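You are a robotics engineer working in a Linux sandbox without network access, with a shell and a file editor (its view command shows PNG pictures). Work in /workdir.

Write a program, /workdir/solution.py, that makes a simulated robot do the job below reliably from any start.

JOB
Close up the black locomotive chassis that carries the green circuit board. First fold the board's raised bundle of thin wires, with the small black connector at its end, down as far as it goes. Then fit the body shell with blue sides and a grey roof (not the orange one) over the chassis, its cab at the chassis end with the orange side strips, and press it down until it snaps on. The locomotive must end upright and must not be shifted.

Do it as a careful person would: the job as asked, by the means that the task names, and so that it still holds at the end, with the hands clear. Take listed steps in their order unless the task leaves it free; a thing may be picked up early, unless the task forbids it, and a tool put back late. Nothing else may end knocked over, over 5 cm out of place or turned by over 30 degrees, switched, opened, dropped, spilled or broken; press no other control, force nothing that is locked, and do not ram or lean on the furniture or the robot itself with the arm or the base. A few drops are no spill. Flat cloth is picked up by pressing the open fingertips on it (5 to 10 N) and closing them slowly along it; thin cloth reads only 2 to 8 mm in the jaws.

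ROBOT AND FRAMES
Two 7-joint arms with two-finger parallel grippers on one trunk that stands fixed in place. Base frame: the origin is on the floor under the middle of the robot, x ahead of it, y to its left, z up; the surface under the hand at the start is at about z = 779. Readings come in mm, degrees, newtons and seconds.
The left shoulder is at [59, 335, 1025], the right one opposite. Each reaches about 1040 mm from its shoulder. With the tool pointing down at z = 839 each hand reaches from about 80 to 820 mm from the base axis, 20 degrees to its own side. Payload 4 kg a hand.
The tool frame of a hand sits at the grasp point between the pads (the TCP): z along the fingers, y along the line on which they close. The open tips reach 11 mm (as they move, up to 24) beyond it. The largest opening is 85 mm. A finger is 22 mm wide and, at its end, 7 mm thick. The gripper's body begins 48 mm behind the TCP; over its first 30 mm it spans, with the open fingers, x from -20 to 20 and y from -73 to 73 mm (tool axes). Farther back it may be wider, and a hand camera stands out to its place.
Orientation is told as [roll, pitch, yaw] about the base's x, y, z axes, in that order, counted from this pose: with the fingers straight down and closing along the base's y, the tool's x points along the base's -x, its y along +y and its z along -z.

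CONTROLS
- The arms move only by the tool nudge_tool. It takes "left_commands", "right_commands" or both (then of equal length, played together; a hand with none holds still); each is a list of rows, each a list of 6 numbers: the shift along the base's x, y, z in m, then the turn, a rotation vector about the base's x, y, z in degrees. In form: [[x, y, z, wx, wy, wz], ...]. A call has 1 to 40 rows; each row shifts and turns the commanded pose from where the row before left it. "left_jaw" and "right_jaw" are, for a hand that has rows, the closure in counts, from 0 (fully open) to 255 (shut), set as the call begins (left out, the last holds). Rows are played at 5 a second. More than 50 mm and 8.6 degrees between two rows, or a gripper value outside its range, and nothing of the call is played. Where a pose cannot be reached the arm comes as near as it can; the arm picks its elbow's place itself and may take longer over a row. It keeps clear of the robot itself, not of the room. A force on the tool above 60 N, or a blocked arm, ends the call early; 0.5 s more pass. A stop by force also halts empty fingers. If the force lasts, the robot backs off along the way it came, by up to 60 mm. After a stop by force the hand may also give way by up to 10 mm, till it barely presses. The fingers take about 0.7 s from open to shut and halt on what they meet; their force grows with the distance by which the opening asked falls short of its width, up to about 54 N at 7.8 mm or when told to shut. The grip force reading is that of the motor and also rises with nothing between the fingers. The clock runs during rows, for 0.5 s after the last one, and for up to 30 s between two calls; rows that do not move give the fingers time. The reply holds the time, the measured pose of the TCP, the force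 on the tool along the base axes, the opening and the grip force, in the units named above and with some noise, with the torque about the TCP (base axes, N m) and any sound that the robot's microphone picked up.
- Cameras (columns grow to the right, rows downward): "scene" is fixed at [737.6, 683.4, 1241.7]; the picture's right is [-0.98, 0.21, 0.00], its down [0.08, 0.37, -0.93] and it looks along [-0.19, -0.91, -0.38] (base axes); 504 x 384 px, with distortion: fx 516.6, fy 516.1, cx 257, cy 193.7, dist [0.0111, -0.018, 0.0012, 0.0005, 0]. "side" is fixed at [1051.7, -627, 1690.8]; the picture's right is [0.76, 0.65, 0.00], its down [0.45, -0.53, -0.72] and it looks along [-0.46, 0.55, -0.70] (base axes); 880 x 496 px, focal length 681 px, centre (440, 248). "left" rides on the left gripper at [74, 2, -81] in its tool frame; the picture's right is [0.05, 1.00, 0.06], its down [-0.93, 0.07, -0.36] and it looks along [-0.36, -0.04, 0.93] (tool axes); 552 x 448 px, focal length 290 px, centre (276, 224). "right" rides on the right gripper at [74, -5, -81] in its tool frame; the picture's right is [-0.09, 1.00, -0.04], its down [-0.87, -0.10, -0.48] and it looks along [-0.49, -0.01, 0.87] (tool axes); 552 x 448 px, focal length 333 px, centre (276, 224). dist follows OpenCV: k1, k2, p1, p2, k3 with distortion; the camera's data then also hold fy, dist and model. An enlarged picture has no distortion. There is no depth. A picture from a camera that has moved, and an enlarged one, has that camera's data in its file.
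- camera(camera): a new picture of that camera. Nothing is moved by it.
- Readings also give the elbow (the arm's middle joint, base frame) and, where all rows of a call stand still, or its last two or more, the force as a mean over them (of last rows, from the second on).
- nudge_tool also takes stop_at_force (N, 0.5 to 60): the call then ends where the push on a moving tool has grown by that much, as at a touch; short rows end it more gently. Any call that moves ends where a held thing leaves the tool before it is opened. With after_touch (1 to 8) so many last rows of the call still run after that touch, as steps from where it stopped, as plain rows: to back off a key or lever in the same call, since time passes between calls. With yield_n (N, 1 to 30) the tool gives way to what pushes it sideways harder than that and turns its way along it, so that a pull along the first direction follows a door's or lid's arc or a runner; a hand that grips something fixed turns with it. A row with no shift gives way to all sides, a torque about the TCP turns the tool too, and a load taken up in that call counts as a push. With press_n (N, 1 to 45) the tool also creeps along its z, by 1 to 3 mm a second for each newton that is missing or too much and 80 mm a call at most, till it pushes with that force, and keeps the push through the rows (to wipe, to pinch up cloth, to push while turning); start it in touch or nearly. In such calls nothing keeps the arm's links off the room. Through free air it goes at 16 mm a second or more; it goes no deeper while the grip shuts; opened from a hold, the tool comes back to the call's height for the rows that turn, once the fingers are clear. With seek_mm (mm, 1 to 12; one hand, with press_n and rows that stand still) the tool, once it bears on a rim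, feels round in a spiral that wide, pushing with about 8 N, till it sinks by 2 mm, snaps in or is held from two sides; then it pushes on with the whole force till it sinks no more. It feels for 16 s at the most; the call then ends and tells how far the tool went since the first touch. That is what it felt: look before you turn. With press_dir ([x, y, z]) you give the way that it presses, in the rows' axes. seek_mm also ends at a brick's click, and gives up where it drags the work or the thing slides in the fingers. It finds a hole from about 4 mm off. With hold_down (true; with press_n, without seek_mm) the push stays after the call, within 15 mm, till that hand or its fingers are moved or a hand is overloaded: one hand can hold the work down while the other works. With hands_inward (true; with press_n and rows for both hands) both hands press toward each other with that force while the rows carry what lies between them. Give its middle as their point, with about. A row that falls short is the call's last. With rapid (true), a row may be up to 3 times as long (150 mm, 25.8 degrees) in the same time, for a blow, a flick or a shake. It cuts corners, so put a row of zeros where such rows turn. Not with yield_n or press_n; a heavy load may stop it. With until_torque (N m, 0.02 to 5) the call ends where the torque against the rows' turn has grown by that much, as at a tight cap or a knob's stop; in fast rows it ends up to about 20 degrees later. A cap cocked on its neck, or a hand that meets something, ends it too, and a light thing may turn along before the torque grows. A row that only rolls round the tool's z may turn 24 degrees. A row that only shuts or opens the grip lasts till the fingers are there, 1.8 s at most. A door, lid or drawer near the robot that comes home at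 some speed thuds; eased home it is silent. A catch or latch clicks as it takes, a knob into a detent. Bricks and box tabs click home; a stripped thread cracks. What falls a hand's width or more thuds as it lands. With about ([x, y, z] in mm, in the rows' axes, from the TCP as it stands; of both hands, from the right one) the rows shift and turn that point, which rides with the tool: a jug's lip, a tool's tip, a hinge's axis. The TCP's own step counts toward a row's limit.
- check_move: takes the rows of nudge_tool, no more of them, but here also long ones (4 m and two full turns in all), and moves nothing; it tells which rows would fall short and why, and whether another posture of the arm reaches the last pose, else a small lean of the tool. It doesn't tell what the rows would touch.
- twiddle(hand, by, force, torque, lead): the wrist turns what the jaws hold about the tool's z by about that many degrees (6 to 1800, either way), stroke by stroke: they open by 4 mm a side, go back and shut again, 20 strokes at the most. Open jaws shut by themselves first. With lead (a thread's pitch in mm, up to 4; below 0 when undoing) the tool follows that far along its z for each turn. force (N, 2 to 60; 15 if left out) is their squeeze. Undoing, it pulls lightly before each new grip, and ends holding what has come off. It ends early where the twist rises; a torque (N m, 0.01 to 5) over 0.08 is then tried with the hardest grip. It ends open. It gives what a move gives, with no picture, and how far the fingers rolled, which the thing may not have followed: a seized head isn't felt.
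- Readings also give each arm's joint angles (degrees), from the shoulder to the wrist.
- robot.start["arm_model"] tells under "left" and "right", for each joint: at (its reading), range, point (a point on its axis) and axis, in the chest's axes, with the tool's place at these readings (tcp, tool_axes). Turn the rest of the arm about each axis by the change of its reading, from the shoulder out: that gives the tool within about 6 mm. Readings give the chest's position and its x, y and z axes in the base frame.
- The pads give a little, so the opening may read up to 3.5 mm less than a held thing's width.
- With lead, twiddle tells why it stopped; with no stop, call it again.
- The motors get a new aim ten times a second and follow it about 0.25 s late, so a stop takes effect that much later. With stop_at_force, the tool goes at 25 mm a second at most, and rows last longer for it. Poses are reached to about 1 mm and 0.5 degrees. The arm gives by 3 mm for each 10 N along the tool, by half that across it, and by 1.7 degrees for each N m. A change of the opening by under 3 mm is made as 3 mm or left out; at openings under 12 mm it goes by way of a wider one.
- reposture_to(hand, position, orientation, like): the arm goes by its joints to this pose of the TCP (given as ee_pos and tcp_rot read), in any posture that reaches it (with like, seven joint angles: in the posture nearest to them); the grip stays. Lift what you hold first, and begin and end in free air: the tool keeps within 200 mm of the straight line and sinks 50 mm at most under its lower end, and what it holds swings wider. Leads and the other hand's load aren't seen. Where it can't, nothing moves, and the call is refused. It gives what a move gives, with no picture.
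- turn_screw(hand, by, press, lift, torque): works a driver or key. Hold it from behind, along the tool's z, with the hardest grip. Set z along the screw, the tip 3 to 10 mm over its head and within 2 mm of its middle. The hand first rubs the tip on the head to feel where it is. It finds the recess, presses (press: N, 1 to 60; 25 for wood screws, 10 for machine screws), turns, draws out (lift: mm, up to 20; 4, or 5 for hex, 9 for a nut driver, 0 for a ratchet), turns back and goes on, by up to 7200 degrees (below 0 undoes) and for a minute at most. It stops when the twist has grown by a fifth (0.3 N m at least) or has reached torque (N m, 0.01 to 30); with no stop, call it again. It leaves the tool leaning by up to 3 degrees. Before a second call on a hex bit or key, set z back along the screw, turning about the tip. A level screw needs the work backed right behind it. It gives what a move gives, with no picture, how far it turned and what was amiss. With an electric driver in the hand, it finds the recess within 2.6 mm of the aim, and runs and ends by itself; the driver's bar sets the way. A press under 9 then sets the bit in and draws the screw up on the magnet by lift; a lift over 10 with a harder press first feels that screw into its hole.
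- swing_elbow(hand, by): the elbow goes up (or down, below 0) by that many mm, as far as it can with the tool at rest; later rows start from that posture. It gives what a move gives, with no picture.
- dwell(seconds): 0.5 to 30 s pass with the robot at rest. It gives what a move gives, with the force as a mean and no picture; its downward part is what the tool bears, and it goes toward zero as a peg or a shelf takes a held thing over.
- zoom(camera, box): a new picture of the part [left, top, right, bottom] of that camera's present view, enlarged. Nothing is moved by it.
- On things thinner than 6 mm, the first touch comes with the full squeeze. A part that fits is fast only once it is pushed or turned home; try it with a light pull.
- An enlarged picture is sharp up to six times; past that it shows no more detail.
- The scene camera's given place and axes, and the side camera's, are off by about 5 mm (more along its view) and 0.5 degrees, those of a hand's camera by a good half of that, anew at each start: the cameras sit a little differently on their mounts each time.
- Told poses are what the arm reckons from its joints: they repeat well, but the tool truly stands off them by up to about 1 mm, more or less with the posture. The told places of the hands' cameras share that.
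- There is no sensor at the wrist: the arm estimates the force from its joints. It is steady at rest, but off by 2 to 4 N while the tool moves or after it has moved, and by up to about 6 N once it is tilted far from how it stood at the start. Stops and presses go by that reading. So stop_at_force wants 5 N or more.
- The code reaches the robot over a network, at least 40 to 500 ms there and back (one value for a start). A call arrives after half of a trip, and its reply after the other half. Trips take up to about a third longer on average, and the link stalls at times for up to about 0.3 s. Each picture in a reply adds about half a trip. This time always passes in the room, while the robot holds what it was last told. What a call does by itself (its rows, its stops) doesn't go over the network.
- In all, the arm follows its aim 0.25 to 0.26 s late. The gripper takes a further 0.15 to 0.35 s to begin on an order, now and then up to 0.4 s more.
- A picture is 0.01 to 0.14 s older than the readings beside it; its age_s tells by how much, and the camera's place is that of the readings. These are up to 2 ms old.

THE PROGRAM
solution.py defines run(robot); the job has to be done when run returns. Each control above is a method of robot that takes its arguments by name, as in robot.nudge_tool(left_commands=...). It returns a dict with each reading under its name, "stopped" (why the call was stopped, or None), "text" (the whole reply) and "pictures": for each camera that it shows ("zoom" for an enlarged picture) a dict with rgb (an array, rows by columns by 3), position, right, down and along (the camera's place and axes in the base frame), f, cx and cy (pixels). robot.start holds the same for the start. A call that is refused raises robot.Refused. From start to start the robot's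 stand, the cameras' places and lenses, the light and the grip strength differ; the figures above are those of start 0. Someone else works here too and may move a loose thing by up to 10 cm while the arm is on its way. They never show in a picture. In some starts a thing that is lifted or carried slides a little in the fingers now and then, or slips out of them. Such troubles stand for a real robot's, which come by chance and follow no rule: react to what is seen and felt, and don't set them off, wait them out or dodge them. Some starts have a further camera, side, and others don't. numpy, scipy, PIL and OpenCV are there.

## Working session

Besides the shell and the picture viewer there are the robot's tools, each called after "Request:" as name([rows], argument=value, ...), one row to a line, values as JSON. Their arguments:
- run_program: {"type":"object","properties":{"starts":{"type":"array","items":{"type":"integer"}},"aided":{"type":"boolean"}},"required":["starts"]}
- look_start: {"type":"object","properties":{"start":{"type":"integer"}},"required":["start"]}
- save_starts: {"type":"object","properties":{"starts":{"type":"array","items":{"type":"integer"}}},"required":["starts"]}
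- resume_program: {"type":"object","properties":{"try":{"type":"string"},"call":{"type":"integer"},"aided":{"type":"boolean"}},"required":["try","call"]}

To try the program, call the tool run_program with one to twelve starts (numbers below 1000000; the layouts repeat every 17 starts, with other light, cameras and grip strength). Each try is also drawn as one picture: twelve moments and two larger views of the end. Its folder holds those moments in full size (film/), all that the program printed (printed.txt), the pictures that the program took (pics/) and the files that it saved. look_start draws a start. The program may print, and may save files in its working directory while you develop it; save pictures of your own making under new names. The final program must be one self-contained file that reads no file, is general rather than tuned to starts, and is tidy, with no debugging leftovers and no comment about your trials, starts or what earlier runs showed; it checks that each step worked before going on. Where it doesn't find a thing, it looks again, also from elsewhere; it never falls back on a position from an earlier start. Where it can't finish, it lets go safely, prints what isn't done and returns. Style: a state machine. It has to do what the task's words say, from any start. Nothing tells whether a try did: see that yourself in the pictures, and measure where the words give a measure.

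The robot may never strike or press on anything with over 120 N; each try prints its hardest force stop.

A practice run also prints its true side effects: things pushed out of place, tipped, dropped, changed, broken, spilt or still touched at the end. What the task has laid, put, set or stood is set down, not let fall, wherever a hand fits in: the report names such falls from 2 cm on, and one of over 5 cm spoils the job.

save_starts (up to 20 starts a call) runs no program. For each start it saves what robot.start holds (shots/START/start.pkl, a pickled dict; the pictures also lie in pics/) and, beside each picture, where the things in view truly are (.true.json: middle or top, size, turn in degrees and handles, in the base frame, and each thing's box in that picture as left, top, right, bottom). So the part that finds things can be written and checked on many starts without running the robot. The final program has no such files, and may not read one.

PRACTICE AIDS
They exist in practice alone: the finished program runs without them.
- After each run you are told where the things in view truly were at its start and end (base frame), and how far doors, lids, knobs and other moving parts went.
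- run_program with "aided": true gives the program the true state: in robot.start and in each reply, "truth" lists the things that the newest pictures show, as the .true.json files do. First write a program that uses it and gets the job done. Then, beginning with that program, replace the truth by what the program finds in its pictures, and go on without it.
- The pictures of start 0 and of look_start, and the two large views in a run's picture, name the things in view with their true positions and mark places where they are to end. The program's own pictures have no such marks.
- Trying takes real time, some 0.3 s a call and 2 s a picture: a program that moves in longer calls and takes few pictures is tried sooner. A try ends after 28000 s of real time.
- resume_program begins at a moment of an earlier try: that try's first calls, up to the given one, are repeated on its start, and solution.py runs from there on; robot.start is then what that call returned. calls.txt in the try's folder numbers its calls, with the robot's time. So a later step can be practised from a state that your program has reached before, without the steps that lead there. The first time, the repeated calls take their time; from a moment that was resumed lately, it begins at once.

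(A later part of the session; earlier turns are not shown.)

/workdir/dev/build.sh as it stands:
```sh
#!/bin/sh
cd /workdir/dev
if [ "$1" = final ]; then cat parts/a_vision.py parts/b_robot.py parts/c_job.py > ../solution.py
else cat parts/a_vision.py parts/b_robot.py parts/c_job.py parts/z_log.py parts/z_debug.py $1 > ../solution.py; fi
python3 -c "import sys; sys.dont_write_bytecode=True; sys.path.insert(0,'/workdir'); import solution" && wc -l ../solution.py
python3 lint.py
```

```bash
cd /workdir && cat dev/parts/b_robot.py dev/parts/z_log.py dev/parts/z_debug.py
```

```text
# ----------------------------------------------------------------- the robot

OPEN, AJAR, GRIP, SHUT = 110, 150, 208, 255     # jaw closures
FAST, CARRY, SLOW, CREEP = 40, 20, 5, 2.5       # mm a row
TOUCH = 6                                       # force that ends a guarded move


class Hand:
    def __init__(self, robot, side):
        self.robot, self.side, self.reply = robot, side, robot.start
        self.aim = self.pose
        self.sounds = ""

    @property
    def pose(self):
        """At the TCP, with z toward the wrist and y along the line on which the jaws close."""
        roll, pitch, yaw = self.reply[self.side + "_tcp_rot"]
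        return shift(*self.reply[self.side + "_ee_pos"]) @ turn(z=yaw) @ turn(y=pitch) @ turn(x=roll)

    @property
    def opening(self):
        return self.reply[self.side + "_width"]

    @property
    def force(self):
        return np.array(self.reply[self.side + "_force"])

    def plan(self, target, step):
        """The rows to target, and where they truly end: the robot takes them to a tenth of
        a mm and of a degree, so each row makes up for the rounding of the one before."""
        travel, angle = target[:3, 3] - self.aim[:3, 3], to_twist(target @ inv(self.aim))[3:]
        count = max(1, int(np.ceil(max(norm(travel), 5 * norm(angle)) / step)))
        rows, end = [], self.aim
        for left in range(count, 0, -1):
            row = np.round(np.r_[target[:3, 3] - end[:3, 3], to_twist(target @ inv(end))[3:]] / left, 1)
            end = shift(*end[:3, 3] + row[:3]) @ turn(*row[3:]) @ shift(*-end[:3, 3]) @ end
            rows.append(np.r_[row[:3] / 1000, row[3:]].tolist())
        return rows, end

    def reaches(self, target):
        reply = self.robot.check_move(**{self.side + "_commands": self.plan(target, 3 * FAST)[0]})
        return "fall short" not in reply["text"]

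    def move(self, target, step=FAST, jaw=None, rest=0, **options):
        """Go straight to target and stay for rest rows. Tells whether nothing cut that short."""
        rows, end = self.plan(target, step)
        rows += [[0.0] * 6] * rest
        if jaw is not None:
            options[self.side + "_jaw"] = jaw
        for first in range(0, len(rows), 40):
            self.reply = self.robot.nudge_tool(**{self.side + "_commands": rows[first:first + 40]}, **options)
            self.sounds += str(self.reply.get("heard", ""))
            if "on the row's line" in self.reply["text"]:
                way = end[:3, 3] - self.aim[:3, 3]
                self.aim = shift(*way * ((self.pose - end)[:3, 3] @ way) / max(way @ way, 0.01)) @ end
                return False
            if self.reply["stopped"] or "out of reach" in self.reply["text"]:
                self.aim = self.pose
                return False
        self.aim = end
        return True

    def travel(self, target, step=FAST, jaw=None):
        """Go to target and come to rest; nearer the trunk where the straight way is out of reach."""
        if not self.reaches(target):
            for waypoint in (self.aim, target):
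                self.move(shift(x=-100) @ waypoint, step)
        return self.move(target, step, jaw, rest=2)

    def take_posture(self, position, yaw, joints):
        """Point straight down at position, with the arm near these joint angles."""
        target = shift(*position) @ turn(z=yaw)
        try:
            self.reply = self.robot.reposture_to(hand=self.side, position=position,
                                                 orientation=[0, 0, yaw], like=joints)
        except self.robot.Refused:
            self.move(shift(*position - self.aim[:3, 3]) @ self.aim)
            return False
        self.aim = self.pose if self.reply["stopped"] else target
        return not self.reply["stopped"]

    def set_jaw(self, closure):
        self.move(self.aim, jaw=closure, rest=6)

    def rise_to(self, height, step=CARRY):
        return self.aim[2, 3] > height - 1 or self.move(shift(z=height - self.aim[2, 3]) @ self.aim, step)

    def settle(self, target):
        """Reach target with an exact heading. Every turn ends a little off, so nod till one is good."""
        for nod in (0, *(0.1, -0.1) * 5):
            self.move(target @ turn(y=nod), SLOW)
            miss = to_twist(self.pose @ inv(target))[3:]
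            if abs(miss[2]) < 0.12 and norm(miss) < 0.4:
                break

    def feel_toward(self, target, force=TOUCH):
        """Creep to target's place without turning. Tells whether nothing was in the way."""
        return self.move(shift(*(target - self.aim)[:3, 3]) @ self.aim, CREEP, stop_at_force=force)


class Push:
    """A downward push that a hand builds up in steps, on what lies just under its fingertips."""

    STEP, MOST_GIVE = 3, 29

    def __init__(self, hand, gap):
        self.hand, self.line, self.free_force = hand, hand.pose, hand.force
        hand.feel_toward(shift(z=-gap - 2) @ hand.aim)

    @property
    def force(self):
        return (self.hand.force - self.free_force)[2]

    def harder(self):
        """Tells whether it could. The arm gives sideways too, which is steered against."""
        give, drift = (self.hand.aim - self.hand.pose)[:3, 3], (self.hand.pose - self.line)[:2, 3]
        steer = give[:2] * self.STEP / max(-give[2], 6) - 0.7 * drift
        return (norm(give) < self.MOST_GIVE and norm(drift) < 3
                and self.hand.move(shift(*steer, -self.STEP) @ self.hand.aim, rest=1))

    def ease(self, share):
        give = (self.hand.aim - self.hand.pose)[:3, 3]
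        self.hand.move(shift(*-share * give) @ self.hand.aim, SLOW)


class Eye:
    """The camera on a hand. It takes and gives poses in the base frame."""

    GAZE = np.radians(18)       # from the fingers' direction to the middle of the view they leave free

    def __init__(self, robot, hand):
        self.robot, self.hand = robot, hand
        self.lens = Picture(robot.start["pictures"][hand.side])
        self.told_mount = inv(hand.pose) @ self.lens.camera
        self.correction = np.eye(4)

    def viewpoint(self, target, distance, aside=0.0):
        """The hand's pose, turned like target, that has target's origin in free view."""
        line = np.array([distance * np.sin(self.GAZE), -aside, -distance * np.cos(self.GAZE)])
        return target @ shift(*-line - (self.told_mount @ self.correction)[:3, 3])

    def zoom(self, point, radius):
        """A picture of what lies within radius of a point."""
        point = apply(inv(self.hand.pose @ self.told_mount @ self.correction), point)
        share = 2 * radius * self.lens.focal / max(point[2], 1) / self.lens.size.min()
        half = np.clip(share, 1 / 6, 1) * self.lens.size / 2
        middle = np.clip(self.lens.project(point), half, self.lens.size - half)
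        box = np.r_[middle - half, middle + half].round().astype(int).tolist()
        return Picture(self.robot.zoom(camera=self.hand.side, box=box)["pictures"]["zoom"])

    def close_ups(self, pose, spots):
        return [self.zoom(apply(pose, spot[:3]), spot[3]) for spot in spots]

    def place_of(self, view):
        return view.camera @ self.correction

    def pose_of(self, sighting):
        return self.place_of(sighting) @ sighting.pose

    def candidates(self, model, height):
        """Where in the present view the model may stand at this height, the likeliest first."""
        picture = Picture(self.robot.camera(camera=self.hand.side)["pictures"][self.hand.side])
        camera = self.place_of(picture)
        poses = []
        for likeness, pose in search(picture, model, inv(camera) @ shift(*camera[:2, 3], height)):
            if likeness > 0.4 and all(norm(to_twist(inv(pose) @ other)) > 25 for other in poses):
                poses.append(pose)
        return [camera @ pose for pose in poses[:3]]

    def align(self, model, rough):
        picture = self.zoom(rough[:3, 3], 130)
        camera = self.place_of(picture)
        return camera @ align(picture, model, inv(camera) @ rough, 20)[1]

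    def measure(self, pictures, model, guess, doubt):
        return measure(pictures, model, inv(self.place_of(pictures[0])) @ guess, doubt)

    def onto_level(self, pose, height):
        """The pose moved along the line of sight to a known height."""
        line = pose[:3, 3] - (self.hand.pose @ self.told_mount @ self.correction)[:3, 3]
        return shift(*line * (height - pose[2, 3]) / line[2]) @ pose


# ---- development logger
import pickle as _pickle
_MODEL = {('locomotive chassis','centre'):(0,0,0),('front truck','centre'):(69.6,0,-12.73),('front truck','pivot'):(66.83,0,-9.73),
 ('sound decoder','centre'):(2.81,0,19.93),('motor flywheel','centre'):(5.1,0,4.57),('motor flywheel','pivot'):(1.05,0,4.57),('wire harness','pivot'):(41.58,-2.0,27.56),
 ('rear coupler','pivot'):(-98.65,0,-12.17),('rear coupler','centre'):(-106.7,0,-12.17),('rear truck','pivot'):(-61.5,0,-9.7),('rear truck','centre'):(-64.05,0,-13.1)}
def true_chassis(truth):
    a = np.array([v for (k, f), v in _MODEL.items() if k in truth], float); w = np.array([truth[k][f] for (k, f) in _MODEL if k in truth], float)
    yaw0 = truth['locomotive chassis']['yaw'] + 180
    da, dw = a - a.mean(0), w - w.mean(0)
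    yaw = np.degrees(np.arctan2((da[:, 0] * dw[:, 1] - da[:, 1] * dw[:, 0]).sum(), (da[:, :2] * dw[:, :2]).sum()))
    w1 = (da[:, :2] ** 2).sum() / 57.3 ** 2
    yaw = (yaw * w1 + yaw0) / (w1 + 1)
    return shift(*(w.mean(0) - apply(turn(z=yaw), a.mean(0)))) @ turn(z=yaw) @ shift(1.5, 0, -2.4)
def true_shell(truth):
    s = truth['blue spare shell']
    return shift(*s['centre']) @ turn(z=s['yaw'] + 180) @ shift(z=-17.8)
class Log:
    def __init__(self, robot):
        self._r = robot; self.start = robot.start; self.Refused = robot.Refused
        self.truth = {}; self.shots = []; self.tag = ''; self.last = {}; self.notes = []; self._note(robot.start)
    def _note(self, rep):
        for t in rep.get('truth', []) if isinstance(rep.get('truth', []), list) else rep['truth'].get('things', []): self.truth[t['name']] = t
        if 'left_ee_pos' in rep: self.last = {k: v for k, v in rep.items() if k not in ('pictures', 'truth', 'text')}
    def __getattr__(self, name):
        def call(**kw):
            rep = getattr(self._r, name)(**kw); self._note(rep)
            for l in rep['text'].splitlines():
                if name in ('nudge_tool', 'dwell', 'reposture_to') and not l.startswith(('left_', 'right_', 'time', 'chest', 'left joints', 'right joints')): print('   !!', l[:150])
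            for k, p in rep.get('pictures', {}).items():
                self.shots.append(dict(tag=self.tag, cam=k, pic=p, truth=dict(self.truth), read=dict(self.last), box=kw.get('box')))
            return rep
        return call
    def save(self): _pickle.dump(self.shots, open('shots.pkl', 'wb')); _pickle.dump(self.notes, open('notes.pkl', 'wb'))

def _wrap(obj, name, after):
    f = getattr(obj, name) if not isinstance(obj, dict) else obj[name]
    def g(*a, **k):
        out = f(*a, **k); after(out, *a, **k); return out
    if isinstance(obj, dict): obj[name] = g
    else: setattr(obj, name, g)
def run(robot):
    np.set_printoptions(precision=2, suppress=True, linewidth=200, floatmode='fixed', sign=' ')
    r = Log(robot); job = Job(r); G = globals(); lines = []
    import builtins
    def say(*a): lines.append(' '.join(str(x) for x in a))
    G['print'] = say
    names = {id(v): k for k, v in G.items() if isinstance(v, Model)}
    def tr():
        t = r.truth
        if 'wire harness' not in t or 'blue spare shell' not in t: return ''
        s = t['blue spare shell']
        return f"| harness {t['wire harness']['now']} {t.get('harness socket',{}).get('now')} shell {s['centre']} {s['yaw']} {s['tilt']} ch {t['locomotive chassis']['centre']}"
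    seq = []
    for st in State:
        if st is State.DONE: continue
        def mk(st, f):
            def g():
                r.tag = st.name; seq.append(st.name); say('==', st.name, 't', r.last['time'], 'shot', len(r.shots), tr()); return f()
            return g
        setattr(job, st.name.lower(), mk(st, getattr(job, st.name.lower())))
    def m_after(out, pictures, model, guess, doubt):
        say('  measure', names.get(id(model)), out.landmarks, to_twist(inv(guess) @ out.pose))
        r.notes.append(dict(kind='measure', tag=r.tag, model=names.get(id(model)), guess=guess, doubt=doubt, pose=out.pose, n=out.landmarks, shots=[p.index for p in pictures], corr=job.eye.correction, chassis=job.chassis))
    _wrap(Picture, '__init__', lambda o, self, d: setattr(self, 'index', len(r.shots) - 1))
    _wrap(G, 'measure', m_after)
    _wrap(G, 'search', lambda o, p, *a: say('  search', ' '.join('%.2f@%s' % (c[0], (p.camera @ c[1])[:3, 3].round().astype(int).tolist()) for c in o)))
    _wrap(G, 'calibrate', lambda o, s: say('  calib', to_twist(o[0]), to_twist(o[1]), '%.1f' % o[2]))
    _wrap(G, 'harness_slope', lambda o, *a: say('  harness angle', -63 - o))
    def rel(): return to_twist(inv(job.chassis) @ job.hand.pose @ job.held)
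    _wrap(job, 'update_held', lambda o: say('  held', o, job.hand.opening, to_twist(job.grasp @ job.held), 'vs seat', rel()))
    _wrap(job.hand, 'settle', lambda o, t: say('  settled', rel()))
    def mv(o, *a, **k):
        if r.tag == 'PRESS_SHELL': say('   pr', o, (inv(job.chassis) @ job.hand.pose @ FINGER_EDGE)[:3, 3], job.chassis[:3, :3].T @ job.hand.force)
        elif 'stop_at_force' in k and job.held is not None: say('   mv', o, rel(), job.chassis[:3, :3].T @ job.hand.force)
        elif r.tag == 'FOLD_HARNESS' and 'stop_at_force' in k: say('   mv', o, (inv(job.chassis) @ job.hand.pose @ FINGERTIP)[:3, 3], job.chassis[:3, :3].T @ job.hand.force)
    _wrap(job.hand, 'move', mv)
    _wrap(job.other_hand, 'move', lambda o, *a, **k: say('   pR', o, (inv(job.chassis) @ job.other_hand.pose @ FINGER_EDGE)[:3, 3], job.chassis[:3, :3].T @ job.other_hand.force) if job.chassis is not None else None)
    if 'HOOK' in G: HOOK(job, r, say)
    try: job.run()
    finally:
        say('end', tr()); r.save(); open('log.txt', 'w').write('\n'.join(lines) + '\n')
        builtins.print('folded', job.folded, 'fitted', job.fitted, 'sounds', job.hand.sounds + job.other_hand.sounds, 'lean', job.lean, {k.name: v for k, v in job.visits.items() if v > 1})
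```

```bash
cd /workdir && cat dev/parts/a_vision.py
```

```text
"""Close up a model locomotive: fold its wire harness, then snap the blue shell on.

Lengths are in mm, angles in degrees, forces in N. Poses are 4 x 4 matrices.
The left hand does the work and its camera does the looking.
"""
from dataclasses import dataclass
from enum import Enum, auto

import cv2
import numpy as np
from numpy.linalg import inv, norm
from scipy.optimize import least_squares
from scipy.spatial.transform import Rotation


# ------------------------------------------------------------------ geometry

def shift(x=0.0, y=0.0, z=0.0):
    pose = np.eye(4)
    pose[:3, 3] = x, y, z
    return pose


def turn(x=0.0, y=0.0, z=0.0):
    """A turn by this rotation vector."""
    pose = np.eye(4)
    pose[:3, :3] = Rotation.from_rotvec([x, y, z], degrees=True).as_matrix()
    return pose


def from_twist(twist):
    return shift(*twist[:3]) @ turn(*twist[3:])


def to_twist(pose):
    return np.r_[pose[:3, 3], Rotation.from_matrix(pose[:3, :3]).as_rotvec(degrees=True)]


def apply(pose, points):
    return np.asarray(points, float) @ pose[:3, :3].T + pose[:3, 3]


def heading(pose):
    return np.degrees(np.arctan2(pose[1, 0], pose[0, 0]))


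def grid(counts, step):
    """Points of the xy plane, so many steps to each side of the origin along x and y."""
    y, x = (np.mgrid[-counts[1]:counts[1], -counts[0]:counts[0]] + 0.5) * step
    return np.dstack([x, y, np.zeros(x.shape)])


# -------------------------------------------------------- what the things are

def tones(rgb):
    """Log brightness and two log colour ratios: exposure and cast only offset them."""
    r, g, b = np.moveaxis(np.log(np.asarray(rgb, np.float32) + 20), -1, 0)
    return np.stack([(r + g + b) / 3, 2 * (r - g), 1.5 * (b - (r + g) / 2)], -1)


class Model:
    """A thing as coloured boxes (x0, x1, y0, y1, z0, z1, colour). Details are boxes drawn only
    in close-ups; landmarks (x, y, z, radius) are places distinct enough to measure by."""

    def __init__(self, boxes, background, details=(), landmarks=()):
        self.plain_count = len(boxes)
        boxes = [*boxes, *details]
        self.corners = np.array([box[:6] for box in boxes], float).reshape(-1, 3, 2).transpose(0, 2, 1)
        self.tones = tones([box[6] for box in boxes] + [background])
        self.landmarks = np.array(landmarks, float)

    def cast(self, eye, points, detailed=True):
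        """For the rays from eye through points: the first box hit (-1 for none), and how
        far along the ray, the point itself being at 1."""
        rays = np.float32(points - eye).reshape(-1, 3).T.copy()
        inverse = 1 / np.where(rays == 0, np.float32(1e-9), rays)
        first = np.full(rays.shape[1], -1)
        nearest = np.full(rays.shape[1], np.inf, np.float32)
        for index, corners in enumerate(self.corners if detailed else self.corners[:self.plain_count]):
            a, b = np.float32(corners - eye)[:, :, None] * inverse
            enter, leave = np.minimum(a, b).max(0), np.maximum(a, b).min(0)
            hit = (enter <= leave) & (leave > 0) & (enter < nearest)
            first[hit], nearest[hit] = index, enter[hit]
        return first.reshape(points.shape[:-1]), nearest.reshape(points.shape[:-1])


def both_sides(x0, x1, y0, y1, *rest):
    return [(x0, x1, y0, y1, *rest), (x0, x1, -y1, -y0, *rest)]


BLACK, SOOT, GREY, LIGHT_GREY, WHITE = ((level,) * 3 for level in (22, 38, 65, 110, 160))
RED, ORANGE, YELLOW, BRASS = (120, 40, 40), (150, 72, 38), (150, 140, 50), (85, 70, 42)
GREEN, BLUE, PURPLE = (70, 100, 80), (30, 62, 80), (65, 42, 100)

# The chassis's origin is where the middle of the shell's rim seats; x points to the cab end.
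SILL_MARKS = (-89.95, -73.0, -58.2, -44.15, -27.85, -13.8, 4.9, 21.05, 36.4, 53.75, 71.3, 88.8)
COUPLER_SCREWS = (-95.35, 95.35)
CHASSIS = Model(
    [(-92.5, 92.5, -18, 18, -5.1, 0, SOOT),                     # deck
     (-101, 101, -16, 16, -5.1, -0.5, SOOT),                    # end platforms
     (-100, 100, -16, 16, -20, -5.1, BLACK),                    # pilots, trucks and tank
     (-80, 80, -8.5, 8.5, 0, 10, BLACK),                        # drive
     (-33.5, -18.5, -7.5, 7.5, 2, 14, BRASS),                   # flywheels
     (24.5, 39.5, -7.5, 7.5, 2, 14, BRASS),
     (-18, 24, -8, 8, 10, 23, BLACK),                           # motor
     (-35, 38, -8.5, 8.5, 23.5, 24.9, GREEN),                   # circuit board
     (21.2, 29.8, -5.65, 4.15, 24.9, 26.4, SOOT),               # chip and its label
     (22.2, 28.8, -4.65, 3.15, 26.4, 26.5, WHITE),
     *both_sides(-74.5, -42.5, 12, 17.5, 0, 4.4, SOOT),         # boxes on the walkway
     *both_sides(40.7, 91.7, 11.8, 17.9, 0, 5.2, SOOT),         # cab base and its strips
     *both_sides(40.7, 91.7, 17.9, 18.1, 0, 5.2, ORANGE)],
    background=(75, 73, 62),
    details=[(-72, -37, 6.3, 7.7, 10, 11.4, RED),               # pickup leads
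             (42, 68, -4.7, -3.3, 10, 11.4, RED),
             *((x - 0.7, x + 0.7, -0.7, 0.7, 1.4, 1.5, WHITE) for x in COUPLER_SCREWS),
             *((x - 1.15, x + 1.15, 18, 18.07, -3.05, -1.15, WHITE) for x in SILL_MARKS)],
    landmarks=[*((x, 18.07, -2.1, 1.9) for x in SILL_MARKS),
               *((x, 18.1, 2.6, 3.5) for x in (40.7, 91.7)),
               *((x, 0, 1.5, 1.7) for x in COUPLER_SCREWS),
               (25.5, -0.75, 26.5, 4.8)])

# The shell's origin is the middle of its rim; x points to the cab end.
GRILLE_SLATS = np.linspace(-84.8, -46.6, 20)
SHELL = Model(
    [(-92, 92, -11.4, 11.4, 0, 13, GREY),                       # skirt
     (-92, 78, -11.4, 11.4, 13, 32.3, BLUE),                    # hood and its roof
     (-92, 78, -11.4, 11.4, 32.3, 34, LIGHT_GREY),
     (78, 92, -11.4, 11.4, 13, 19.5, BLUE),                     # nose and its roof
     (78, 92, -11.4, 11.4, 19.5, 20.5, LIGHT_GREY),
     (51, 77.5, -17.3, 17.3, 5.7, 13, GREY),                    # cab and its roof
     (51, 77.5, -17.3, 17.3, 13, 30, BLUE),
     (51, 77.5, -17.3, 17.3, 30, 32, LIGHT_GREY),
     (-26.35, -17.35, -3, 3, 34, 35.4, SOOT),                   # exhaust
     (-91, 91, -10.4, 10.4, -0.1, 0, BLACK),                    # open underside
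     *both_sides(-86.5, -41.3, 11.4, 11.7, 15.1, 29.7, SOOT),   # side grilles
     (-85.5, -45.6, -7.45, 7.45, 34, 34.1, GREY)],              # roof grille
    background=(140, 140, 140),
    details=[(-85.5, -45.6, -7.45, 7.45, 34.1, 34.2, SOOT),
             *((x - 0.25, x + 0.25, -7.3, 7.3, 34.2, 34.3, LIGHT_GREY) for x in GRILLE_SLATS)],
    landmarks=[*((x, y, 34.2, 2.6) for x in (-84.8, -46.6) for y in (-7.45, 7.45)),
               *((x, y, z, 1.9) for x in (-86.5, -41.3) for y in (-11.2, 11.2) for z in (15.1, 29.7)),
               (-21.85, 0, 35.4, 6.5)])

# The harness as seen from the side. Its origin is its hinge; x points to the connector.
HARNESS = Model(
    [(6, 19, -0.1, 0.1, -1.3, 0, PURPLE),
     (8, 20, -0.1, 0.2, -2.8, -1.6, YELLOW),
     (19, 30, -0.1, 0.1, -3.3, 4.5, BLACK),
     (26.4, 28, 0, 0.2, -1.2, 0.4, LIGHT_GREY)],
    background=SOOT)
HINGE = shift(40, -2, 30)
FOLDED_SLOPE = 36.2                     # how far below level the harness points at its stop
DECK_HEIGHT = 37.3                      # of the chassis's origin above the bench


# -------------------------------------------------------------------- vision

# Standard errors; those of a pose are along, then about, its x, y and z.
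LANDMARK_ERROR = 0.07
MOUNT_ERROR = np.array([3, 3, 3, 0.3, 0.3, 0.3])
ARM_ERROR = np.array([0.2, 0.2, 0.2, 0.05, 0.05, 0.05])


class Picture:
    """One picture. It is read at points given in its camera's frame."""

    def __init__(self, data):
        self.blurred = {0: tones(data["rgb"])}
        self.size = np.array(self.blurred[0].shape[1::-1])
        self.focal = data["f"]
        self.centre = np.array([data["cx"], data["cy"]]) - 0.5
        self.camera = shift(*data["position"])
        axes = np.column_stack([data["right"], data["down"], data["along"]])
        self.camera[:3, :3] = Rotation.from_matrix(axes).as_matrix()

    def project(self, points):
        return self.centre + self.focal * points[..., :2] / np.maximum(points[..., 2:], 1)

    def shows(self, point, radius):
        pixel, margin = self.project(point), radius * self.focal / max(point[2], 1)
        return bool(np.all((pixel > margin) & (pixel < self.size - 1 - margin)))

    def sample(self, points, step):
        """The tones at a grid of points that lie step apart."""
        blur = int(0.5 * step * self.focal / max(points[..., 2].mean(), 50))
        if blur not in self.blurred:
            self.blurred[blur] = cv2.GaussianBlur(self.blurred[0], (0, 0), blur)
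        pixels = np.float32(np.clip(self.project(points), -1, self.size))
        return cv2.remap(self.blurred[blur], pixels, None, cv2.INTER_LINEAR, borderMode=cv2.BORDER_REPLICATE)


def peak_of(scores):
    """The best score and its place, in steps from the middle, finer than a step."""
    scores = np.where(abs(scores) <= 1, scores, 0)
    row, column = np.add(np.unravel_index(scores[1:-1, 1:-1].argmax(), np.subtract(scores.shape, 2)), 1)
    lines = np.array([scores[row, column - 1:column + 2], scores[row - 1:row + 2, column]])
    fraction = (lines[:, 2] - lines[:, 0]) / np.maximum(lines @ [-2, 4, -2], 1e-6)
    return scores[row, column], [column, row] + np.clip(fraction, -0.5, 0.5) - len(scores) // 2


def match(picture, model, pose, plane, size, reach, step):
    """Draw the model at pose onto a patch of a plane (both in the camera's frame), and slide
    the drawing over the picture. Gives the best likeness and the shift that has it.
    Of the background, only a narrow border round the model is compared."""
    slack = int(np.ceil(reach / step)) + 1
    points = apply(plane, grid([round(half / step) + slack for half in size], step))
    to_model = inv(pose)
    boxes, _ = model.cast(to_model[:3, 3], apply(to_model, points[slack:-slack, slack:-slack]), step < 1)
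    mask = cv2.dilate(np.uint8(boxes >= 0), np.ones((3, 3)), iterations=int(np.ceil(6 / step)))
    seen, drawn = (cv2.GaussianBlur(image, (0, 0), 0.8)
                   for image in (picture.sample(points, step), model.tones[boxes]))
    likeness, place = peak_of(cv2.matchTemplate(seen, drawn, cv2.TM_CCOEFF_NORMED, mask=mask))
    return likeness, plane[:3, :2] @ place * step


def match_whole(picture, model, pose, tilt, reach, step):
    """Slide the whole model in a plane tilted about its length. Gives the likeness and the pose."""
    plane = pose @ shift(z=12) @ turn(x=tilt)
    likeness, slide = match(picture, model, pose, plane, (120, 50), reach, step)
    return likeness, shift(*slide) @ pose


def ranked(matches):
    return sorted(matches, key=lambda found: -found[0])


def align(picture, model, pose, reach):
    """Better a rough pose in place, distance and heading. Gives the likeness and the pose."""
    eye = inv(pose)[:3, 3]
    tilt = np.degrees(np.arctan2(-eye[1], eye[2]))
    away = pose[:3, 3] / norm(pose[:3, 3])
    for span in (1, 0.7, 0.4, 0.2):
        trials = (shift(*away * depth * span) @ pose @ turn(z=spin * span)
                  for depth in (-10, 0, 10) for spin in (-4, 0, 4))
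        likeness, pose = ranked(match_whole(picture, model, trial, tilt, reach, 1.2) for trial in trials)[0]
        reach = 6
    return likeness, pose


def search(picture, model, level):
    """The likeliest poses of a model that stands anywhere on a level plane, the best first."""
    found = []
    for spot in grid((6, 6), 130).reshape(-1, 3):
        place = level @ shift(*spot)
        if picture.shows(place[:3, 3], 0) and norm(place[:3, 3]) < 650:
            found += ranked(match_whole(picture, model, place @ turn(z=spin), 0, 85, 3.5)
                            for spin in range(0, 360, 9))[:1]
    return ranked(ranked(align(picture, model, pose @ turn(z=spin), 20) for spin in (0, 180))[0]
                  for _, pose in ranked(found)[:5])


@dataclass
class Sighting:
    """A thing's pose in the frame of a camera, with where that camera was said to be."""
    camera: np.ndarray
    pose: np.ndarray
    covariance: np.ndarray
    landmarks: int


def find_landmarks(pictures, model, pose, reach):
    """The landmarks seen within reach of where the pose has them, and the rays to them."""
    eye = inv(pose)[:3, 3]
    points, rays = [], []
    for *point, radius in model.landmarks[model.cast(eye, model.landmarks[:, :3])[1] > 0.99]:
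        place = apply(pose, point)
        showing = [picture for picture in pictures if picture.shows(place, radius + 0.5)]
        if showing:
            sharpest = max(showing, key=lambda picture: picture.focal)
            likeness, slide = match(sharpest, model, pose, shift(*place), (radius, radius), reach,
                                    max(0.12, reach / 20))
            if likeness > 0.5:
                points.append(point)
                rays.append((place + slide) / place[2])
    return np.reshape(points, (-1, 3)), np.reshape(rays, (-1, 3))


def measure(pictures, model, guess, doubt, reaches=(4, 1.2, 0.8)):
    """Fit a pose to the landmarks in pictures taken from one place.
    doubt tells how far the guess may be off, along and about the model's axes."""
    twist = np.zeros(6)
    for reach in reaches:
        points, rays = find_landmarks(pictures, model, guess @ from_twist(twist), reach)

        def misses(trial):
            places = apply(guess @ from_twist(trial), points)
            return (places - rays * places[:, 2:])[:, :2].ravel() / LANDMARK_ERROR

        for tolerance in np.geomspace(reach, 0.2, 8) / LANDMARK_ERROR:
            miss = misses(twist)
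            slopes = np.column_stack([(misses(twist + 0.01 * axis) - miss) / 0.01 for axis in np.eye(6)])
            trust = 1 / (1 + (norm(miss.reshape(-1, 2), axis=1) / tolerance) ** 2) ** 2
            weighted = slopes.T * trust.repeat(2)
            covariance = inv(weighted @ slopes + np.diag(1 / np.square(doubt)))
            twist -= covariance @ (weighted @ miss + twist / np.square(doubt))
    return Sighting(pictures[0].camera, guess @ from_twist(twist), covariance, int(np.sum(trust > 0.03)))


def levelled(pose):
    return shift(*pose[:3, 3]) @ turn(z=heading(pose))


def calibrate(sightings):
    """From sightings of one level thing: how the camera truly sits against its told place,
    where the thing is, and the worst disagreement, in standard errors."""
    rough = levelled(sightings[-1].camera @ sightings[-1].pose)
    weights = [inv(np.linalg.cholesky(seen.covariance + np.diag(ARM_ERROR ** 2))) for seen in sightings]

    def unpack(values):
        return from_twist(values[:6]), rough @ shift(*values[6:9]) @ turn(z=values[9])

    def misfits(values):
        correction, thing = unpack(values)
        return np.ravel([values[:6] / MOUNT_ERROR,
                         *(weight @ to_twist(inv(seen.camera @ correction @ seen.pose) @ thing)
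                           for seen, weight in zip(sightings, weights))])

    fit = least_squares(misfits, np.zeros(10))
    return *unpack(fit.x), abs(fit.fun).max()


def harness_slope(picture, hinge):
    """How far below level the harness points, given its hinge in the camera's frame."""
    def likeness(slope):
        pose = hinge @ turn(y=slope)
        return match(picture, HARNESS, pose, pose @ shift(18) @ turn(x=90), (12, 5), 0, 0.2)[0]

    return max(np.arange(-65, 50, 0.5), key=likeness)
```

```bash
cd /workdir && dev/build.sh
```

```text
965 ../solution.py
undefined: {'HOOK'} set() set()
unused: {'true_shell', 'true_chassis', 'd'} long: []
```

Request:
run_program(starts=[17,18,19,20,21,23], aided=true)

```text
start 17: the program ran to its end; ended at 164 s after 112 calls; force stops 0; side effects: none; picture: runs/022_start17/film.png
truly, at the start (base frame, mm): wire harness middle [736.0, 63.0, 849.0], turned to -40.0 degrees (shut -100.0, open 0.0); locomotive chassis middle [749.0, 14.0, 819.0], turned -72.0 degrees; harness socket middle [732.0, 75.0, 856.0], turned to -25.0 degrees (shut -25.0, open 90.0); blue spare shell middle [574.0, -80.0, 797.0], turned -83.0 degrees; front truck middle [728.0, 80.0, 806.0], turned to -0.0 degrees (shut 0.0, open 4.0); roller stand middle [724.0, 92.0, 788.0], turned -72.0 degrees; five-pin plug middle [767.0, 69.0, 837.0], turned -55.0 degrees; headlight lead middle [791.0, 81.0, 848.0]; sound decoder middle [749.0, 16.0, 839.0], turned -72.0 degrees; roller stand middle [733.0, 63.0, 788.0], turned -72.0 degrees; motor flywheel middle [748.0, 19.0, 823.0], turned to 0.0 degrees (shut 0.0, open 360.0); steel probe middle [675.0, -39.0, 782.0], turned -81.0 degrees; rear lamp lead middle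 [798.0, 59.0, 842.0]; speaker lead middle [804.0, 58.0, 843.0]; locomotive shell middle [807.0, 64.0, 843.0], turned -73.0 degrees; red track feeder middle [625.0, 453.0, 789.0]
truly, at the end (base frame, mm): locomotive chassis middle [750.0, 14.0, 819.0], turned -72.0 degrees; sound decoder middle [749.0, 16.0, 839.0], turned -72.0 degrees; blue spare shell middle [749.0, 15.0, 834.0], turned -72.0 degrees; steel probe middle [675.0, -39.0, 782.0], turned -81.0 degrees; motor flywheel middle [748.0, 18.0, 823.0], turned to 2.3 degrees (shut 0.0, open 360.0); front truck middle [728.0, 80.0, 806.0], turned to -0.0 degrees (shut 0.0, open 4.0); five-pin plug middle [767.0, 69.0, 837.0], turned -55.0 degrees; roller stand middle [734.0, 63.0, 788.0], turned -72.0 degrees; roller stand middle [724.0, 92.0, 788.0], turned -72.0 degrees; rear truck leading wheelset middle [764.0, -30.0, 800.0], turned to 0.2 degrees (shut 0.0, open 360.0); rear truck middle [770.0, -47.0, 806.0], turned to 0.0 degrees (shut 0.0, open 4.0); speaker lead middle [804.0, 58.0, 843.0]; third stand left roller middle [763.0, -27.0, 792.0], turned to -1.6 degrees (shut 0.0, open 360.0); third stand right roller middle [765.0, -33.0, 792.0], turned to 1.5 degrees (shut 0.0, open 360.0); locomotive shell middle [807.0, 64.0, 843.0], turned -73.0 degrees; roller stand middle [764.0, -30.0, 788.0], turned -72.0 degrees
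truly, parts that move: wire harness turns from -100 (shut) to 0 (open) degrees: -40 at the start, -99.2 to -40 on the way, -99.2 at the end; harness socket turns from -25 (shut) to 90 (open) degrees: -25 at the start, -25 to -24.5 on the way, -24.5 at the end; front truck turns from 0 (shut) to 4 (open) degrees: -0 at the start, -0.1 to -0 on the way, -0 at the end; motor flywheel turns from 0 (shut) to 360 (open) degrees: 0 at the start, 0 to 2.3 on the way, 2.3 at the end; rear truck turns from 0 (shut) to 4 (open) degrees: 0 at the start, -0.1 to 0.1 on the way, 0 at the end; orange motor lead turns from 0 (shut) to 40 (open) degrees: 0 at the start, 0 to 0 on the way, 0 at the end; front truck swivel turns from 0 (shut) to 9 (open) degrees: -0 at the start, -0 to -0 on the way, -0 at the end; front truck leading wheelset turns from 0 (shut) to 360 (open) degrees: -0 at the start, -0 to -0 on the way, -0 at the end
folded True fitted True sounds snap lean 25 {'CHECK_HARNESS': 3, 'FOLD_HARNESS': 2, 'CHECK_FIT': 2}

start 18: the program ran to its end; ended at 165 s after 104 calls; force stops 0; side effects: none; picture: runs/022_start18/film.png
truly, at the start (base frame, mm): wire harness middle [643.0, 89.0, 845.0], turned to -40.0 degrees (shut -100.0, open 0.0); locomotive chassis middle [650.0, 38.0, 814.0], turned -80.0 degrees; blue spare shell middle [453.0, -21.0, 792.0], turned -96.0 degrees; steel probe middle [539.0, -22.0, 777.0], turned -117.0 degrees; sound decoder middle [650.0, 41.0, 834.0], turned -80.0 degrees; rear coupler middle [669.0, -67.0, 802.0], turned to 0.0 degrees (shut 0.0, open 18.0); rear truck middle [661.0, -25.0, 801.0], turned to 0.0 degrees (shut 0.0, open 4.0); motor flywheel middle [649.0, 43.0, 819.0], turned to 0.0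 degrees (shut 0.0, open 360.0); harness socket middle [641.0, 102.0, 851.0], turned to -25.0 degrees (shut -25.0, open 90.0); roller stand middle [664.0, -38.0, 784.0], turned -80.0 degrees; roller stand middle [658.0, -7.0, 784.0], turned -80.0 degrees; five-pin plug middle [675.0, 90.0, 833.0], turned -63.0 degrees; boxed speaker middle [731.0, 17.0, 832.0], turned -81.0 degrees; front truck middle [638.0, 107.0, 801.0], turned to -0.0 degrees (shut 0.0, open 4.0); rear lamp lead middle [705.0, 77.0, 837.0]; speaker lead middle [710.0, 75.0, 839.0]
truly, at the end (base frame, mm): locomotive chassis middle [650.0, 39.0, 814.0], turned -80.0 degrees; steel probe middle [539.0, -22.0, 777.0], turned -117.0 degrees; sound decoder middle [650.0, 42.0, 834.0], turned -80.0 degrees; blue spare shell middle [650.0, 40.0, 830.0], turned -80.0 degrees; harness socket middle [642.0, 99.0, 828.0], turned to -22.8 degrees (shut -25.0, open 90.0); motor flywheel middle [649.0, 44.0, 819.0], turned to -0.0 degrees (shut 0.0, open 360.0); five-pin plug middle [675.0, 90.0, 833.0], turned -63.0 degrees; front truck middle [638.0, 107.0, 801.0], turned to -0.0 degrees (shut 0.0, open 4.0); rear truck leading wheelset middle [658.0, -7.0, 796.0], turned to -0.0 degrees (shut 0.0, open 360.0); rear truck middle [661.0, -25.0, 801.0], turned to 0.0 degrees (shut 0.0, open 4.0); roller stand middle [641.0, 89.0, 784.0], turned -80.0 degrees; third stand left roller middle [657.0, -3.0, 788.0], turned to 0.4 degrees (shut 0.0, open 360.0); third stand right roller middle [659.0, -10.0, 788.0], turned to 1.9 degrees (shut 0.0, open 360.0); roller stand middle [636.0, 119.0, 784.0], turned -80.0 degrees; rear lamp lead middle [705.0, 77.0, 837.0]; roller stand middle [658.0, -7.0, 784.0],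 turned -80.0 degrees
truly, parts that move: wire harness turns from -100 (shut) to 0 (open) degrees: -40 at the start, -99.8 to -40 on the way, -99.8 at the end; rear coupler turns from 0 (shut) to 18 (open) degrees: 0 at the start, 0 to 0 on the way, -0 at the end; rear truck turns from 0 (shut) to 4 (open) degrees: 0 at the start, -0.1 to 0.1 on the way, 0 at the end; motor flywheel turns from 0 (shut) to 360 (open) degrees: 0 at the start, 0 to 0 on the way, -0 at the end; harness socket turns from -25 (shut) to 90 (open) degrees: -25 at the start, -28.9 to -22.8 on the way, -22.8 at the end; front truck turns from 0 (shut) to 4 (open) degrees: -0 at the start, -0.1 to 0.1 on the way, -0 at the end; kitchen scale tare button slides from 0 (shut) to 2 (open) mm: -0 at the start, -0 to -0 on the way, -0 at the end; front truck swivel turns from 0 (shut) to 9 (open) degrees: -0 at the start, -0 to -0 on the way, 0 at the end
folded True fitted True sounds snap lean 25 {'CHECK_HARNESS': 3, 'FOLD_HARNESS': 2, 'CHECK_FIT': 2}

start 19: the program ran to its end; ended at 109 s after 78 calls; force stops 0; side effects: none; picture: runs/022_start19/film.png
truly, at the start (base frame, mm): wire harness middle [634.0, 87.0, 852.0], turned to -40.0 degrees (shut -100.0, open 0.0); locomotive chassis middle [645.0, 38.0, 821.0], turned -75.0 degrees; blue spare shell middle [462.0, -35.0, 799.0], turned -80.0 degrees; harness socket middle [631.0, 100.0, 858.0], turned to -25.0 degrees (shut -25.0, open 90.0); track cleaning block middle [630.0, 381.0, 792.0], turned -93.0 degrees; red track feeder middle [544.0, 482.0, 791.0]; black track feeder middle [558.0, 485.0, 792.0]; sound decoder middle [645.0, 40.0, 841.0], turned -75.0 degrees; rear truck swivel middle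 [662.0, -22.0, 812.0], turned to -0.0 degrees (shut 0.0, open 9.0); rear truck middle [662.0, -24.0, 808.0], turned to 0.0 degrees (shut 0.0, open 4.0); front truck middle [627.0, 105.0, 809.0], turned to -0.0 degrees (shut 0.0, open 4.0); steel probe middle [563.0, 40.0, 784.0], turned -53.0 degrees; motor flywheel middle [644.0, 42.0, 826.0], turned to 0.0 degrees (shut 0.0, open 360.0); five-pin plug middle [666.0, 92.0, 840.0], turned -58.0 degrees; roller stand middle [624.0, 117.0, 791.0], turned -75.0 degrees; headlight lead middle [690.0, 103.0, 850.0]
truly, at the end (base frame, mm): wire harness middle [635.0, 86.0, 842.0], turned to -98.9 degrees (shut -100.0, open 0.0); locomotive chassis middle [646.0, 38.0, 821.0], turned -75.0 degrees; steel probe middle [563.0, 40.0, 784.0], turned -53.0 degrees; sound decoder middle [645.0, 40.0, 841.0], turned -75.0 degrees; blue spare shell middle [645.0, 39.0, 837.0], turned -75.0 degrees; harness socket middle [632.0, 98.0, 835.0], turned to -25.0 degrees (shut -25.0, open 90.0); motor flywheel middle [644.0, 43.0, 826.0], turned to 0.0 degrees (shut 0.0, open 360.0); front truck middle [627.0, 105.0, 809.0], turned to -0.0 degrees (shut 0.0, open 4.0); five-pin plug middle [666.0, 92.0, 840.0], turned -58.0 degrees; headlight lead middle [690.0, 103.0, 850.0]; roller stand middle [632.0, 87.0, 791.0], turned -75.0 degrees; rear truck swivel middle [661.0, -22.0, 812.0], turned to 0.2 degrees (shut 0.0, open 9.0); roller stand middle [624.0, 117.0, 791.0], turned -75.0 degrees; rear truck leading wheelset middle [657.0, -7.0, 803.0], turned to 0.0 degrees (shut 0.0, open 360.0); rear truck middle [662.0, -24.0, 808.0], turned to 0.0 degrees (shut 0.0, open 4.0); speaker lead middle [702.0, 79.0, 846.0]
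truly, parts that move: wire harness turns from -100 (shut) to 0 (open) degrees: -40 at the start, -98.9 to -40 on the way, -98.9 at the end; harness socket turns from -25 (shut) to 90 (open) degrees: -25 at the start, -25 to -25 on the way, -25 at the end; rear truck swivel turns from 0 (shut) to 9 (open) degrees: -0 at the start, -0 to 0.2 on the way, 0.2 at the end; rear truck turns from 0 (shut) to 4 (open) degrees: 0 at the start, 0 to 0 on the way, 0 at the end; front truck turns from 0 (shut) to 4 (open) degrees: -0 at the start, -0 to -0 on the way, -0 at the end; motor flywheel turns from 0 (shut) to 360 (open) degrees: 0 at the start, 0 to 0 on the way, 0 at the end; throttle speed knob turns from 0 (shut) to 270 (open) degrees: 0 at the start, 0 to 0 on the way, 0 at the end; front truck swivel turns from 0 (shut) to 9 (open) degrees: -0 at the start, -0 to 0.1 on the way, 0.1 at the end
folded True fitted True sounds snap lean 25 {'CHECK_HARNESS': 3, 'FOLD_HARNESS': 2}

start 20: the program ran to its end; ended at 153 s after 88 calls; force stops 0; side effects: none; picture: runs/022_start20/film.png
truly, at the start (base frame, mm): wire harness middle [661.0, 68.0, 853.0], turned to -40.0 degrees (shut -100.0, open 0.0); locomotive chassis middle [669.0, 17.0, 822.0], turned -79.0 degrees; blue spare shell middle [474.0, -39.0, 800.0], turned -96.0 degrees; steel probe middle [570.0, -6.0, 785.0], turned -70.0 degrees; sound decoder middle [668.0, 20.0, 842.0], turned -79.0 degrees; harness socket middle [659.0, 80.0, 859.0], turned to -25.0 degrees (shut -25.0, open 90.0); rear truck swivel middle [680.0, -43.0, 813.0], turned to -0.0 degrees (shut 0.0, open 9.0); motor flywheel middle [668.0, 22.0, 827.0], turned to 0.0 degrees (shut 0.0, open 360.0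); rear coupler middle [689.0, -88.0, 810.0], turned to 0.0 degrees (shut 0.0, open 18.0); rear truck middle [681.0, -46.0, 809.0], turned to 0.0 degrees (shut 0.0, open 4.0); roller stand middle [683.0, -59.0, 792.0], turned -79.0 degrees; roller stand middle [677.0, -28.0, 792.0], turned -79.0 degrees; five-pin plug middle [693.0, 70.0, 841.0], turned -62.0 degrees; front truck middle [655.0, 85.0, 810.0], turned to -0.0 degrees (shut 0.0, open 4.0); front truck trailing wheelset middle [659.0, 68.0, 804.0], turned to -0.0 degrees (shut 0.0, open 360.0); rear lamp lead middle [723.0, 56.0, 845.0]
truly, at the end (base frame, mm): wire harness middle [661.0, 67.0, 843.0], turned to -99.0 degrees (shut -100.0, open 0.0); locomotive chassis middle [668.0, 18.0, 823.0], turned -79.0 degrees; steel probe middle [570.0, -6.0, 785.0], turned -70.0 degrees; sound decoder middle [668.0, 21.0, 842.0], turned -79.0 degrees; blue spare shell middle [668.0, 19.0, 838.0], turned -79.0 degrees; harness socket middle [659.0, 79.0, 836.0], turned to -25.0 degrees (shut -25.0, open 90.0); motor flywheel middle [667.0, 23.0, 827.0], turned to -0.6 degrees (shut 0.0, open 360.0); front truck middle [655.0, 86.0, 810.0], turned to -0.3 degrees (shut 0.0, open 4.0); five-pin plug middle [693.0, 70.0, 841.0], turned -62.0 degrees; front truck trailing wheelset middle [659.0, 69.0, 804.0], turned to -0.0 degrees (shut 0.0, open 360.0); rear truck swivel middle [680.0, -42.0, 813.0], turned to -0.5 degrees (shut 0.0, open 9.0); rear truck leading wheelset middle [677.0, -27.0, 804.0], turned to -0.0 degrees (shut 0.0, open 360.0); rear truck middle [680.0, -45.0, 809.0], turned to -0.0 degrees (shut 0.0, open 4.0); roller stand middle [653.0, 99.0, 792.0], turned -78.0 degrees; rear lamp lead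 middle [723.0, 56.0, 845.0]; third stand left roller middle [677.0, -23.0, 796.0], turned to -14.5 degrees (shut 0.0, open 360.0)
truly, parts that move: wire harness turns from -100 (shut) to 0 (open) degrees: -40 at the start, -99.1 to -40 on the way, -99 at the end; harness socket turns from -25 (shut) to 90 (open) degrees: -25 at the start, -25 to -25 on the way, -25 at the end; rear truck swivel turns from 0 (shut) to 9 (open) degrees: -0 at the start, -0.6 to -0 on the way, -0.5 at the end; motor flywheel turns from 0 (shut) to 360 (open) degrees: 0 at the start, -0.6 to 0 on the way, -0.6 at the end; rear coupler turns from 0 (shut) to 18 (open) degrees: 0 at the start, 0 to 0 on the way, 0 at the end; rear truck turns from 0 (shut) to 4 (open) degrees: 0 at the start, 0 to 4 on the way, -0 at the end; front truck turns from 0 (shut) to 4 (open) degrees: -0 at the start, -0.3 to -0 on the way, -0.3 at the end; front truck trailing wheelset turns from 0 (shut) to 360 (open) degrees: -0 at the start, -0 to -0 on the way, -0 at the end
folded True fitted True sounds snap lean 25 {'CHECK_HARNESS': 3, 'FOLD_HARNESS': 2}

start 21: the program ran to its end; ended at 181 s after 109 calls; force stops 0; side effects: none; picture: runs/022_start21/film.png
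truly, at the start (base frame, mm): wire harness middle [637.0, 147.0, 852.0], turned to -40.0 degrees (shut -100.0, open 0.0); locomotive chassis middle [652.0, 98.0, 821.0], turned -71.0 degrees; blue spare shell middle [463.0, 10.0, 799.0], turned -88.0 degrees; track cleaning block middle [622.0, 425.0, 791.0], turned -13.0 degrees; red track feeder middle [524.0, 536.0, 791.0]; black track feeder middle [538.0, 539.0, 792.0]; steel probe middle [580.0, 130.0, 784.0], turned -59.0 degrees; front truck swivel middle [630.0, 161.0, 812.0], turned to -0.0 degrees (shut 0.0, open 9.0); front truck middle [630.0, 164.0, 808.0], turned to -0.0 degrees (shut 0.0, open 4.0); roller stand middle [626.0, 176.0, 791.0], turned -71.0 degrees; five-pin plug middle [669.0, 153.0, 840.0], turned -54.0 degrees; sound decoder middle [651.0, 101.0, 841.0], turned -71.0 degrees; roller stand middle [635.0, 147.0, 791.0], turned -71.0 degrees; rear lamp lead middle [700.0, 144.0, 844.0]; motor flywheel middle [650.0, 103.0, 826.0], turned to 0.0 degrees (shut 0.0, open 360.0); throttle speed knob middle [542.0, 643.0, 837.0], turned to 0.0 degrees (shut 0.0, open 270.0)
truly, at the end (base frame, mm): wire harness middle [638.0, 145.0, 842.0], turned to -98.8 degrees (shut -100.0, open 0.0); locomotive chassis middle [651.0, 98.0, 821.0], turned -72.0 degrees; sound decoder middle [651.0, 100.0, 841.0], turned -72.0 degrees; blue spare shell middle [651.0, 99.0, 837.0], turned -72.0 degrees; steel probe middle [580.0, 130.0, 784.0], turned -59.0 degrees; motor flywheel middle [650.0, 103.0, 826.0], turned to -0.0 degrees (shut 0.0, open 360.0); front truck swivel middle [630.0, 161.0, 812.0], turned to 0.2 degrees (shut 0.0, open 9.0); front truck middle [630.0, 164.0, 808.0], turned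 to -0.0 degrees (shut 0.0, open 4.0); five-pin plug middle [669.0, 153.0, 840.0], turned -54.0 degrees; roller stand middle [635.0, 147.0, 791.0], turned -71.0 degrees; roller stand middle [626.0, 176.0, 791.0], turned -71.0 degrees; rear truck leading wheelset middle [666.0, 54.0, 803.0], turned to -0.0 degrees (shut 0.0, open 360.0); rear lamp lead middle [700.0, 144.0, 844.0]; rear truck middle [672.0, 37.0, 808.0], turned to 0.0 degrees (shut 0.0, open 4.0); speaker lead middle [706.0, 143.0, 846.0]; third stand left roller middle [665.0, 58.0, 795.0], turned to 0.6 degrees (shut 0.0, open 360.0)
truly, parts that move: wire harness turns from -100 (shut) to 0 (open) degrees: -40 at the start, -99.3 to -40 on the way, -98.8 at the end; front truck swivel turns from 0 (shut) to 9 (open) degrees: -0 at the start, -0 to 0.2 on the way, 0.2 at the end; front truck turns from 0 (shut) to 4 (open) degrees: -0 at the start, -0 to 0.1 on the way, -0 at the end; motor flywheel turns from 0 (shut) to 360 (open) degrees: 0 at the start, 0 to 0 on the way, -0 at the end; throttle speed knob turns from 0 (shut) to 270 (open) degrees: 0 at the start, 0 to 0 on the way, 0 at the end; rear truck swivel turns from 0 (shut) to 9 (open) degrees: -0 at the start, -0 to 0.1 on the way, 0.1 at the end; rear truck turns from 0 (shut) to 4 (open) degrees: 0 at the start, 0 to 0.1 on the way, 0 at the end; rear truck leading wheelset turns from 0 (shut) to 360 (open) degrees: 0 at the start, 0 to 0 on the way, -0 at the end
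folded True fitted True sounds snap lean 25 {'CHECK_HARNESS': 4, 'FOLD_HARNESS': 3, 'CHECK_FIT': 2}

start 23: the program ran to its end; ended at 187 s after 118 calls; force stops 0; side effects: none; picture: runs/022_start23/film.png
truly, at the start (base frame, mm): wire harness middle [807.0, 66.0, 850.0], turned to -40.0 degrees (shut -100.0, open 0.0); locomotive chassis middle [821.0, 17.0, 820.0], turned -71.0 degrees; blue spare shell middle [626.0, -77.0, 798.0], turned -56.0 degrees
truly, at the end (base frame, mm): wire harness middle [808.0, 64.0, 841.0], turned to -98.9 degrees (shut -100.0, open 0.0); locomotive chassis middle [822.0, 17.0, 820.0], turned -71.0 degrees; sound decoder middle [821.0, 20.0, 840.0], turned -71.0 degrees; blue spare shell middle [821.0, 18.0, 835.0], turned -71.0 degrees; harness socket middle [804.0, 76.0, 833.0], turned to -25.0 degrees (shut -25.0, open 90.0); motor flywheel middle [820.0, 22.0, 824.0], turned to 9.0 degrees (shut 0.0, open 360.0); steel probe middle [771.0, -51.0, 783.0], turned -82.0 degrees; front truck middle [799.0, 83.0, 807.0], turned to -0.0 degrees (shut 0.0, open 4.0); five-pin plug middle [838.0, 72.0, 838.0], turned -54.0 degrees; roller stand middle [805.0, 66.0, 789.0], turned -71.0 degrees; rear truck swivel middle [841.0, -41.0, 810.0], turned to -0.1 degrees (shut 0.0, open 9.0); roller stand middle [795.0, 95.0, 789.0], turned -71.0 degrees; rear truck leading wheelset middle [836.0, -26.0, 801.0], turned to 0.6 degrees (shut 0.0, open 360.0); rear lamp lead middle [870.0, 63.0, 843.0]; rear truck middle [842.0, -44.0, 807.0], turned to 0.0 degrees (shut 0.0, open 4.0); third stand left roller middle [835.0, -23.0, 793.0], turned to -0.3 degrees (shut 0.0, open 360.0)
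truly, parts that move: wire harness turns from -100 (shut) to 0 (open) degrees: -40 at the start, -98.9 to -40 on the way, -98.9 at the end; harness socket turns from -25 (shut) to 90 (open) degrees: -25 at the start, -25 to -25 on the way, -25 at the end; motor flywheel turns from 0 (shut) to 360 (open) degrees: 0 at the start, 0 to 9 on the way, 9 at the end; front truck turns from 0 (shut) to 4 (open) degrees: -0 at the start, -0 to -0 on the way, -0 at the end; rear truck swivel turns from 0 (shut) to 9 (open) degrees: -0 at the start, -0.1 to 0.2 on the way, -0.1 at the end; rear truck turns from 0 (shut) to 4 (open) degrees: 0 at the start, 0 to 0 on the way, 0 at the end; orange motor lead turns from 0 (shut) to 40 (open) degrees: 0 at the start, 0 to 0 on the way, 0 at the end; front truck swivel turns from 0 (shut) to 9 (open) degrees: -0 at the start, -0 to 0.1 on the way, 0.1 at the end
folded True fitted True sounds snap lean 39 {'CHECK_HARNESS': 3, 'FOLD_HARNESS': 2, 'CHECK_FIT': 2}
```

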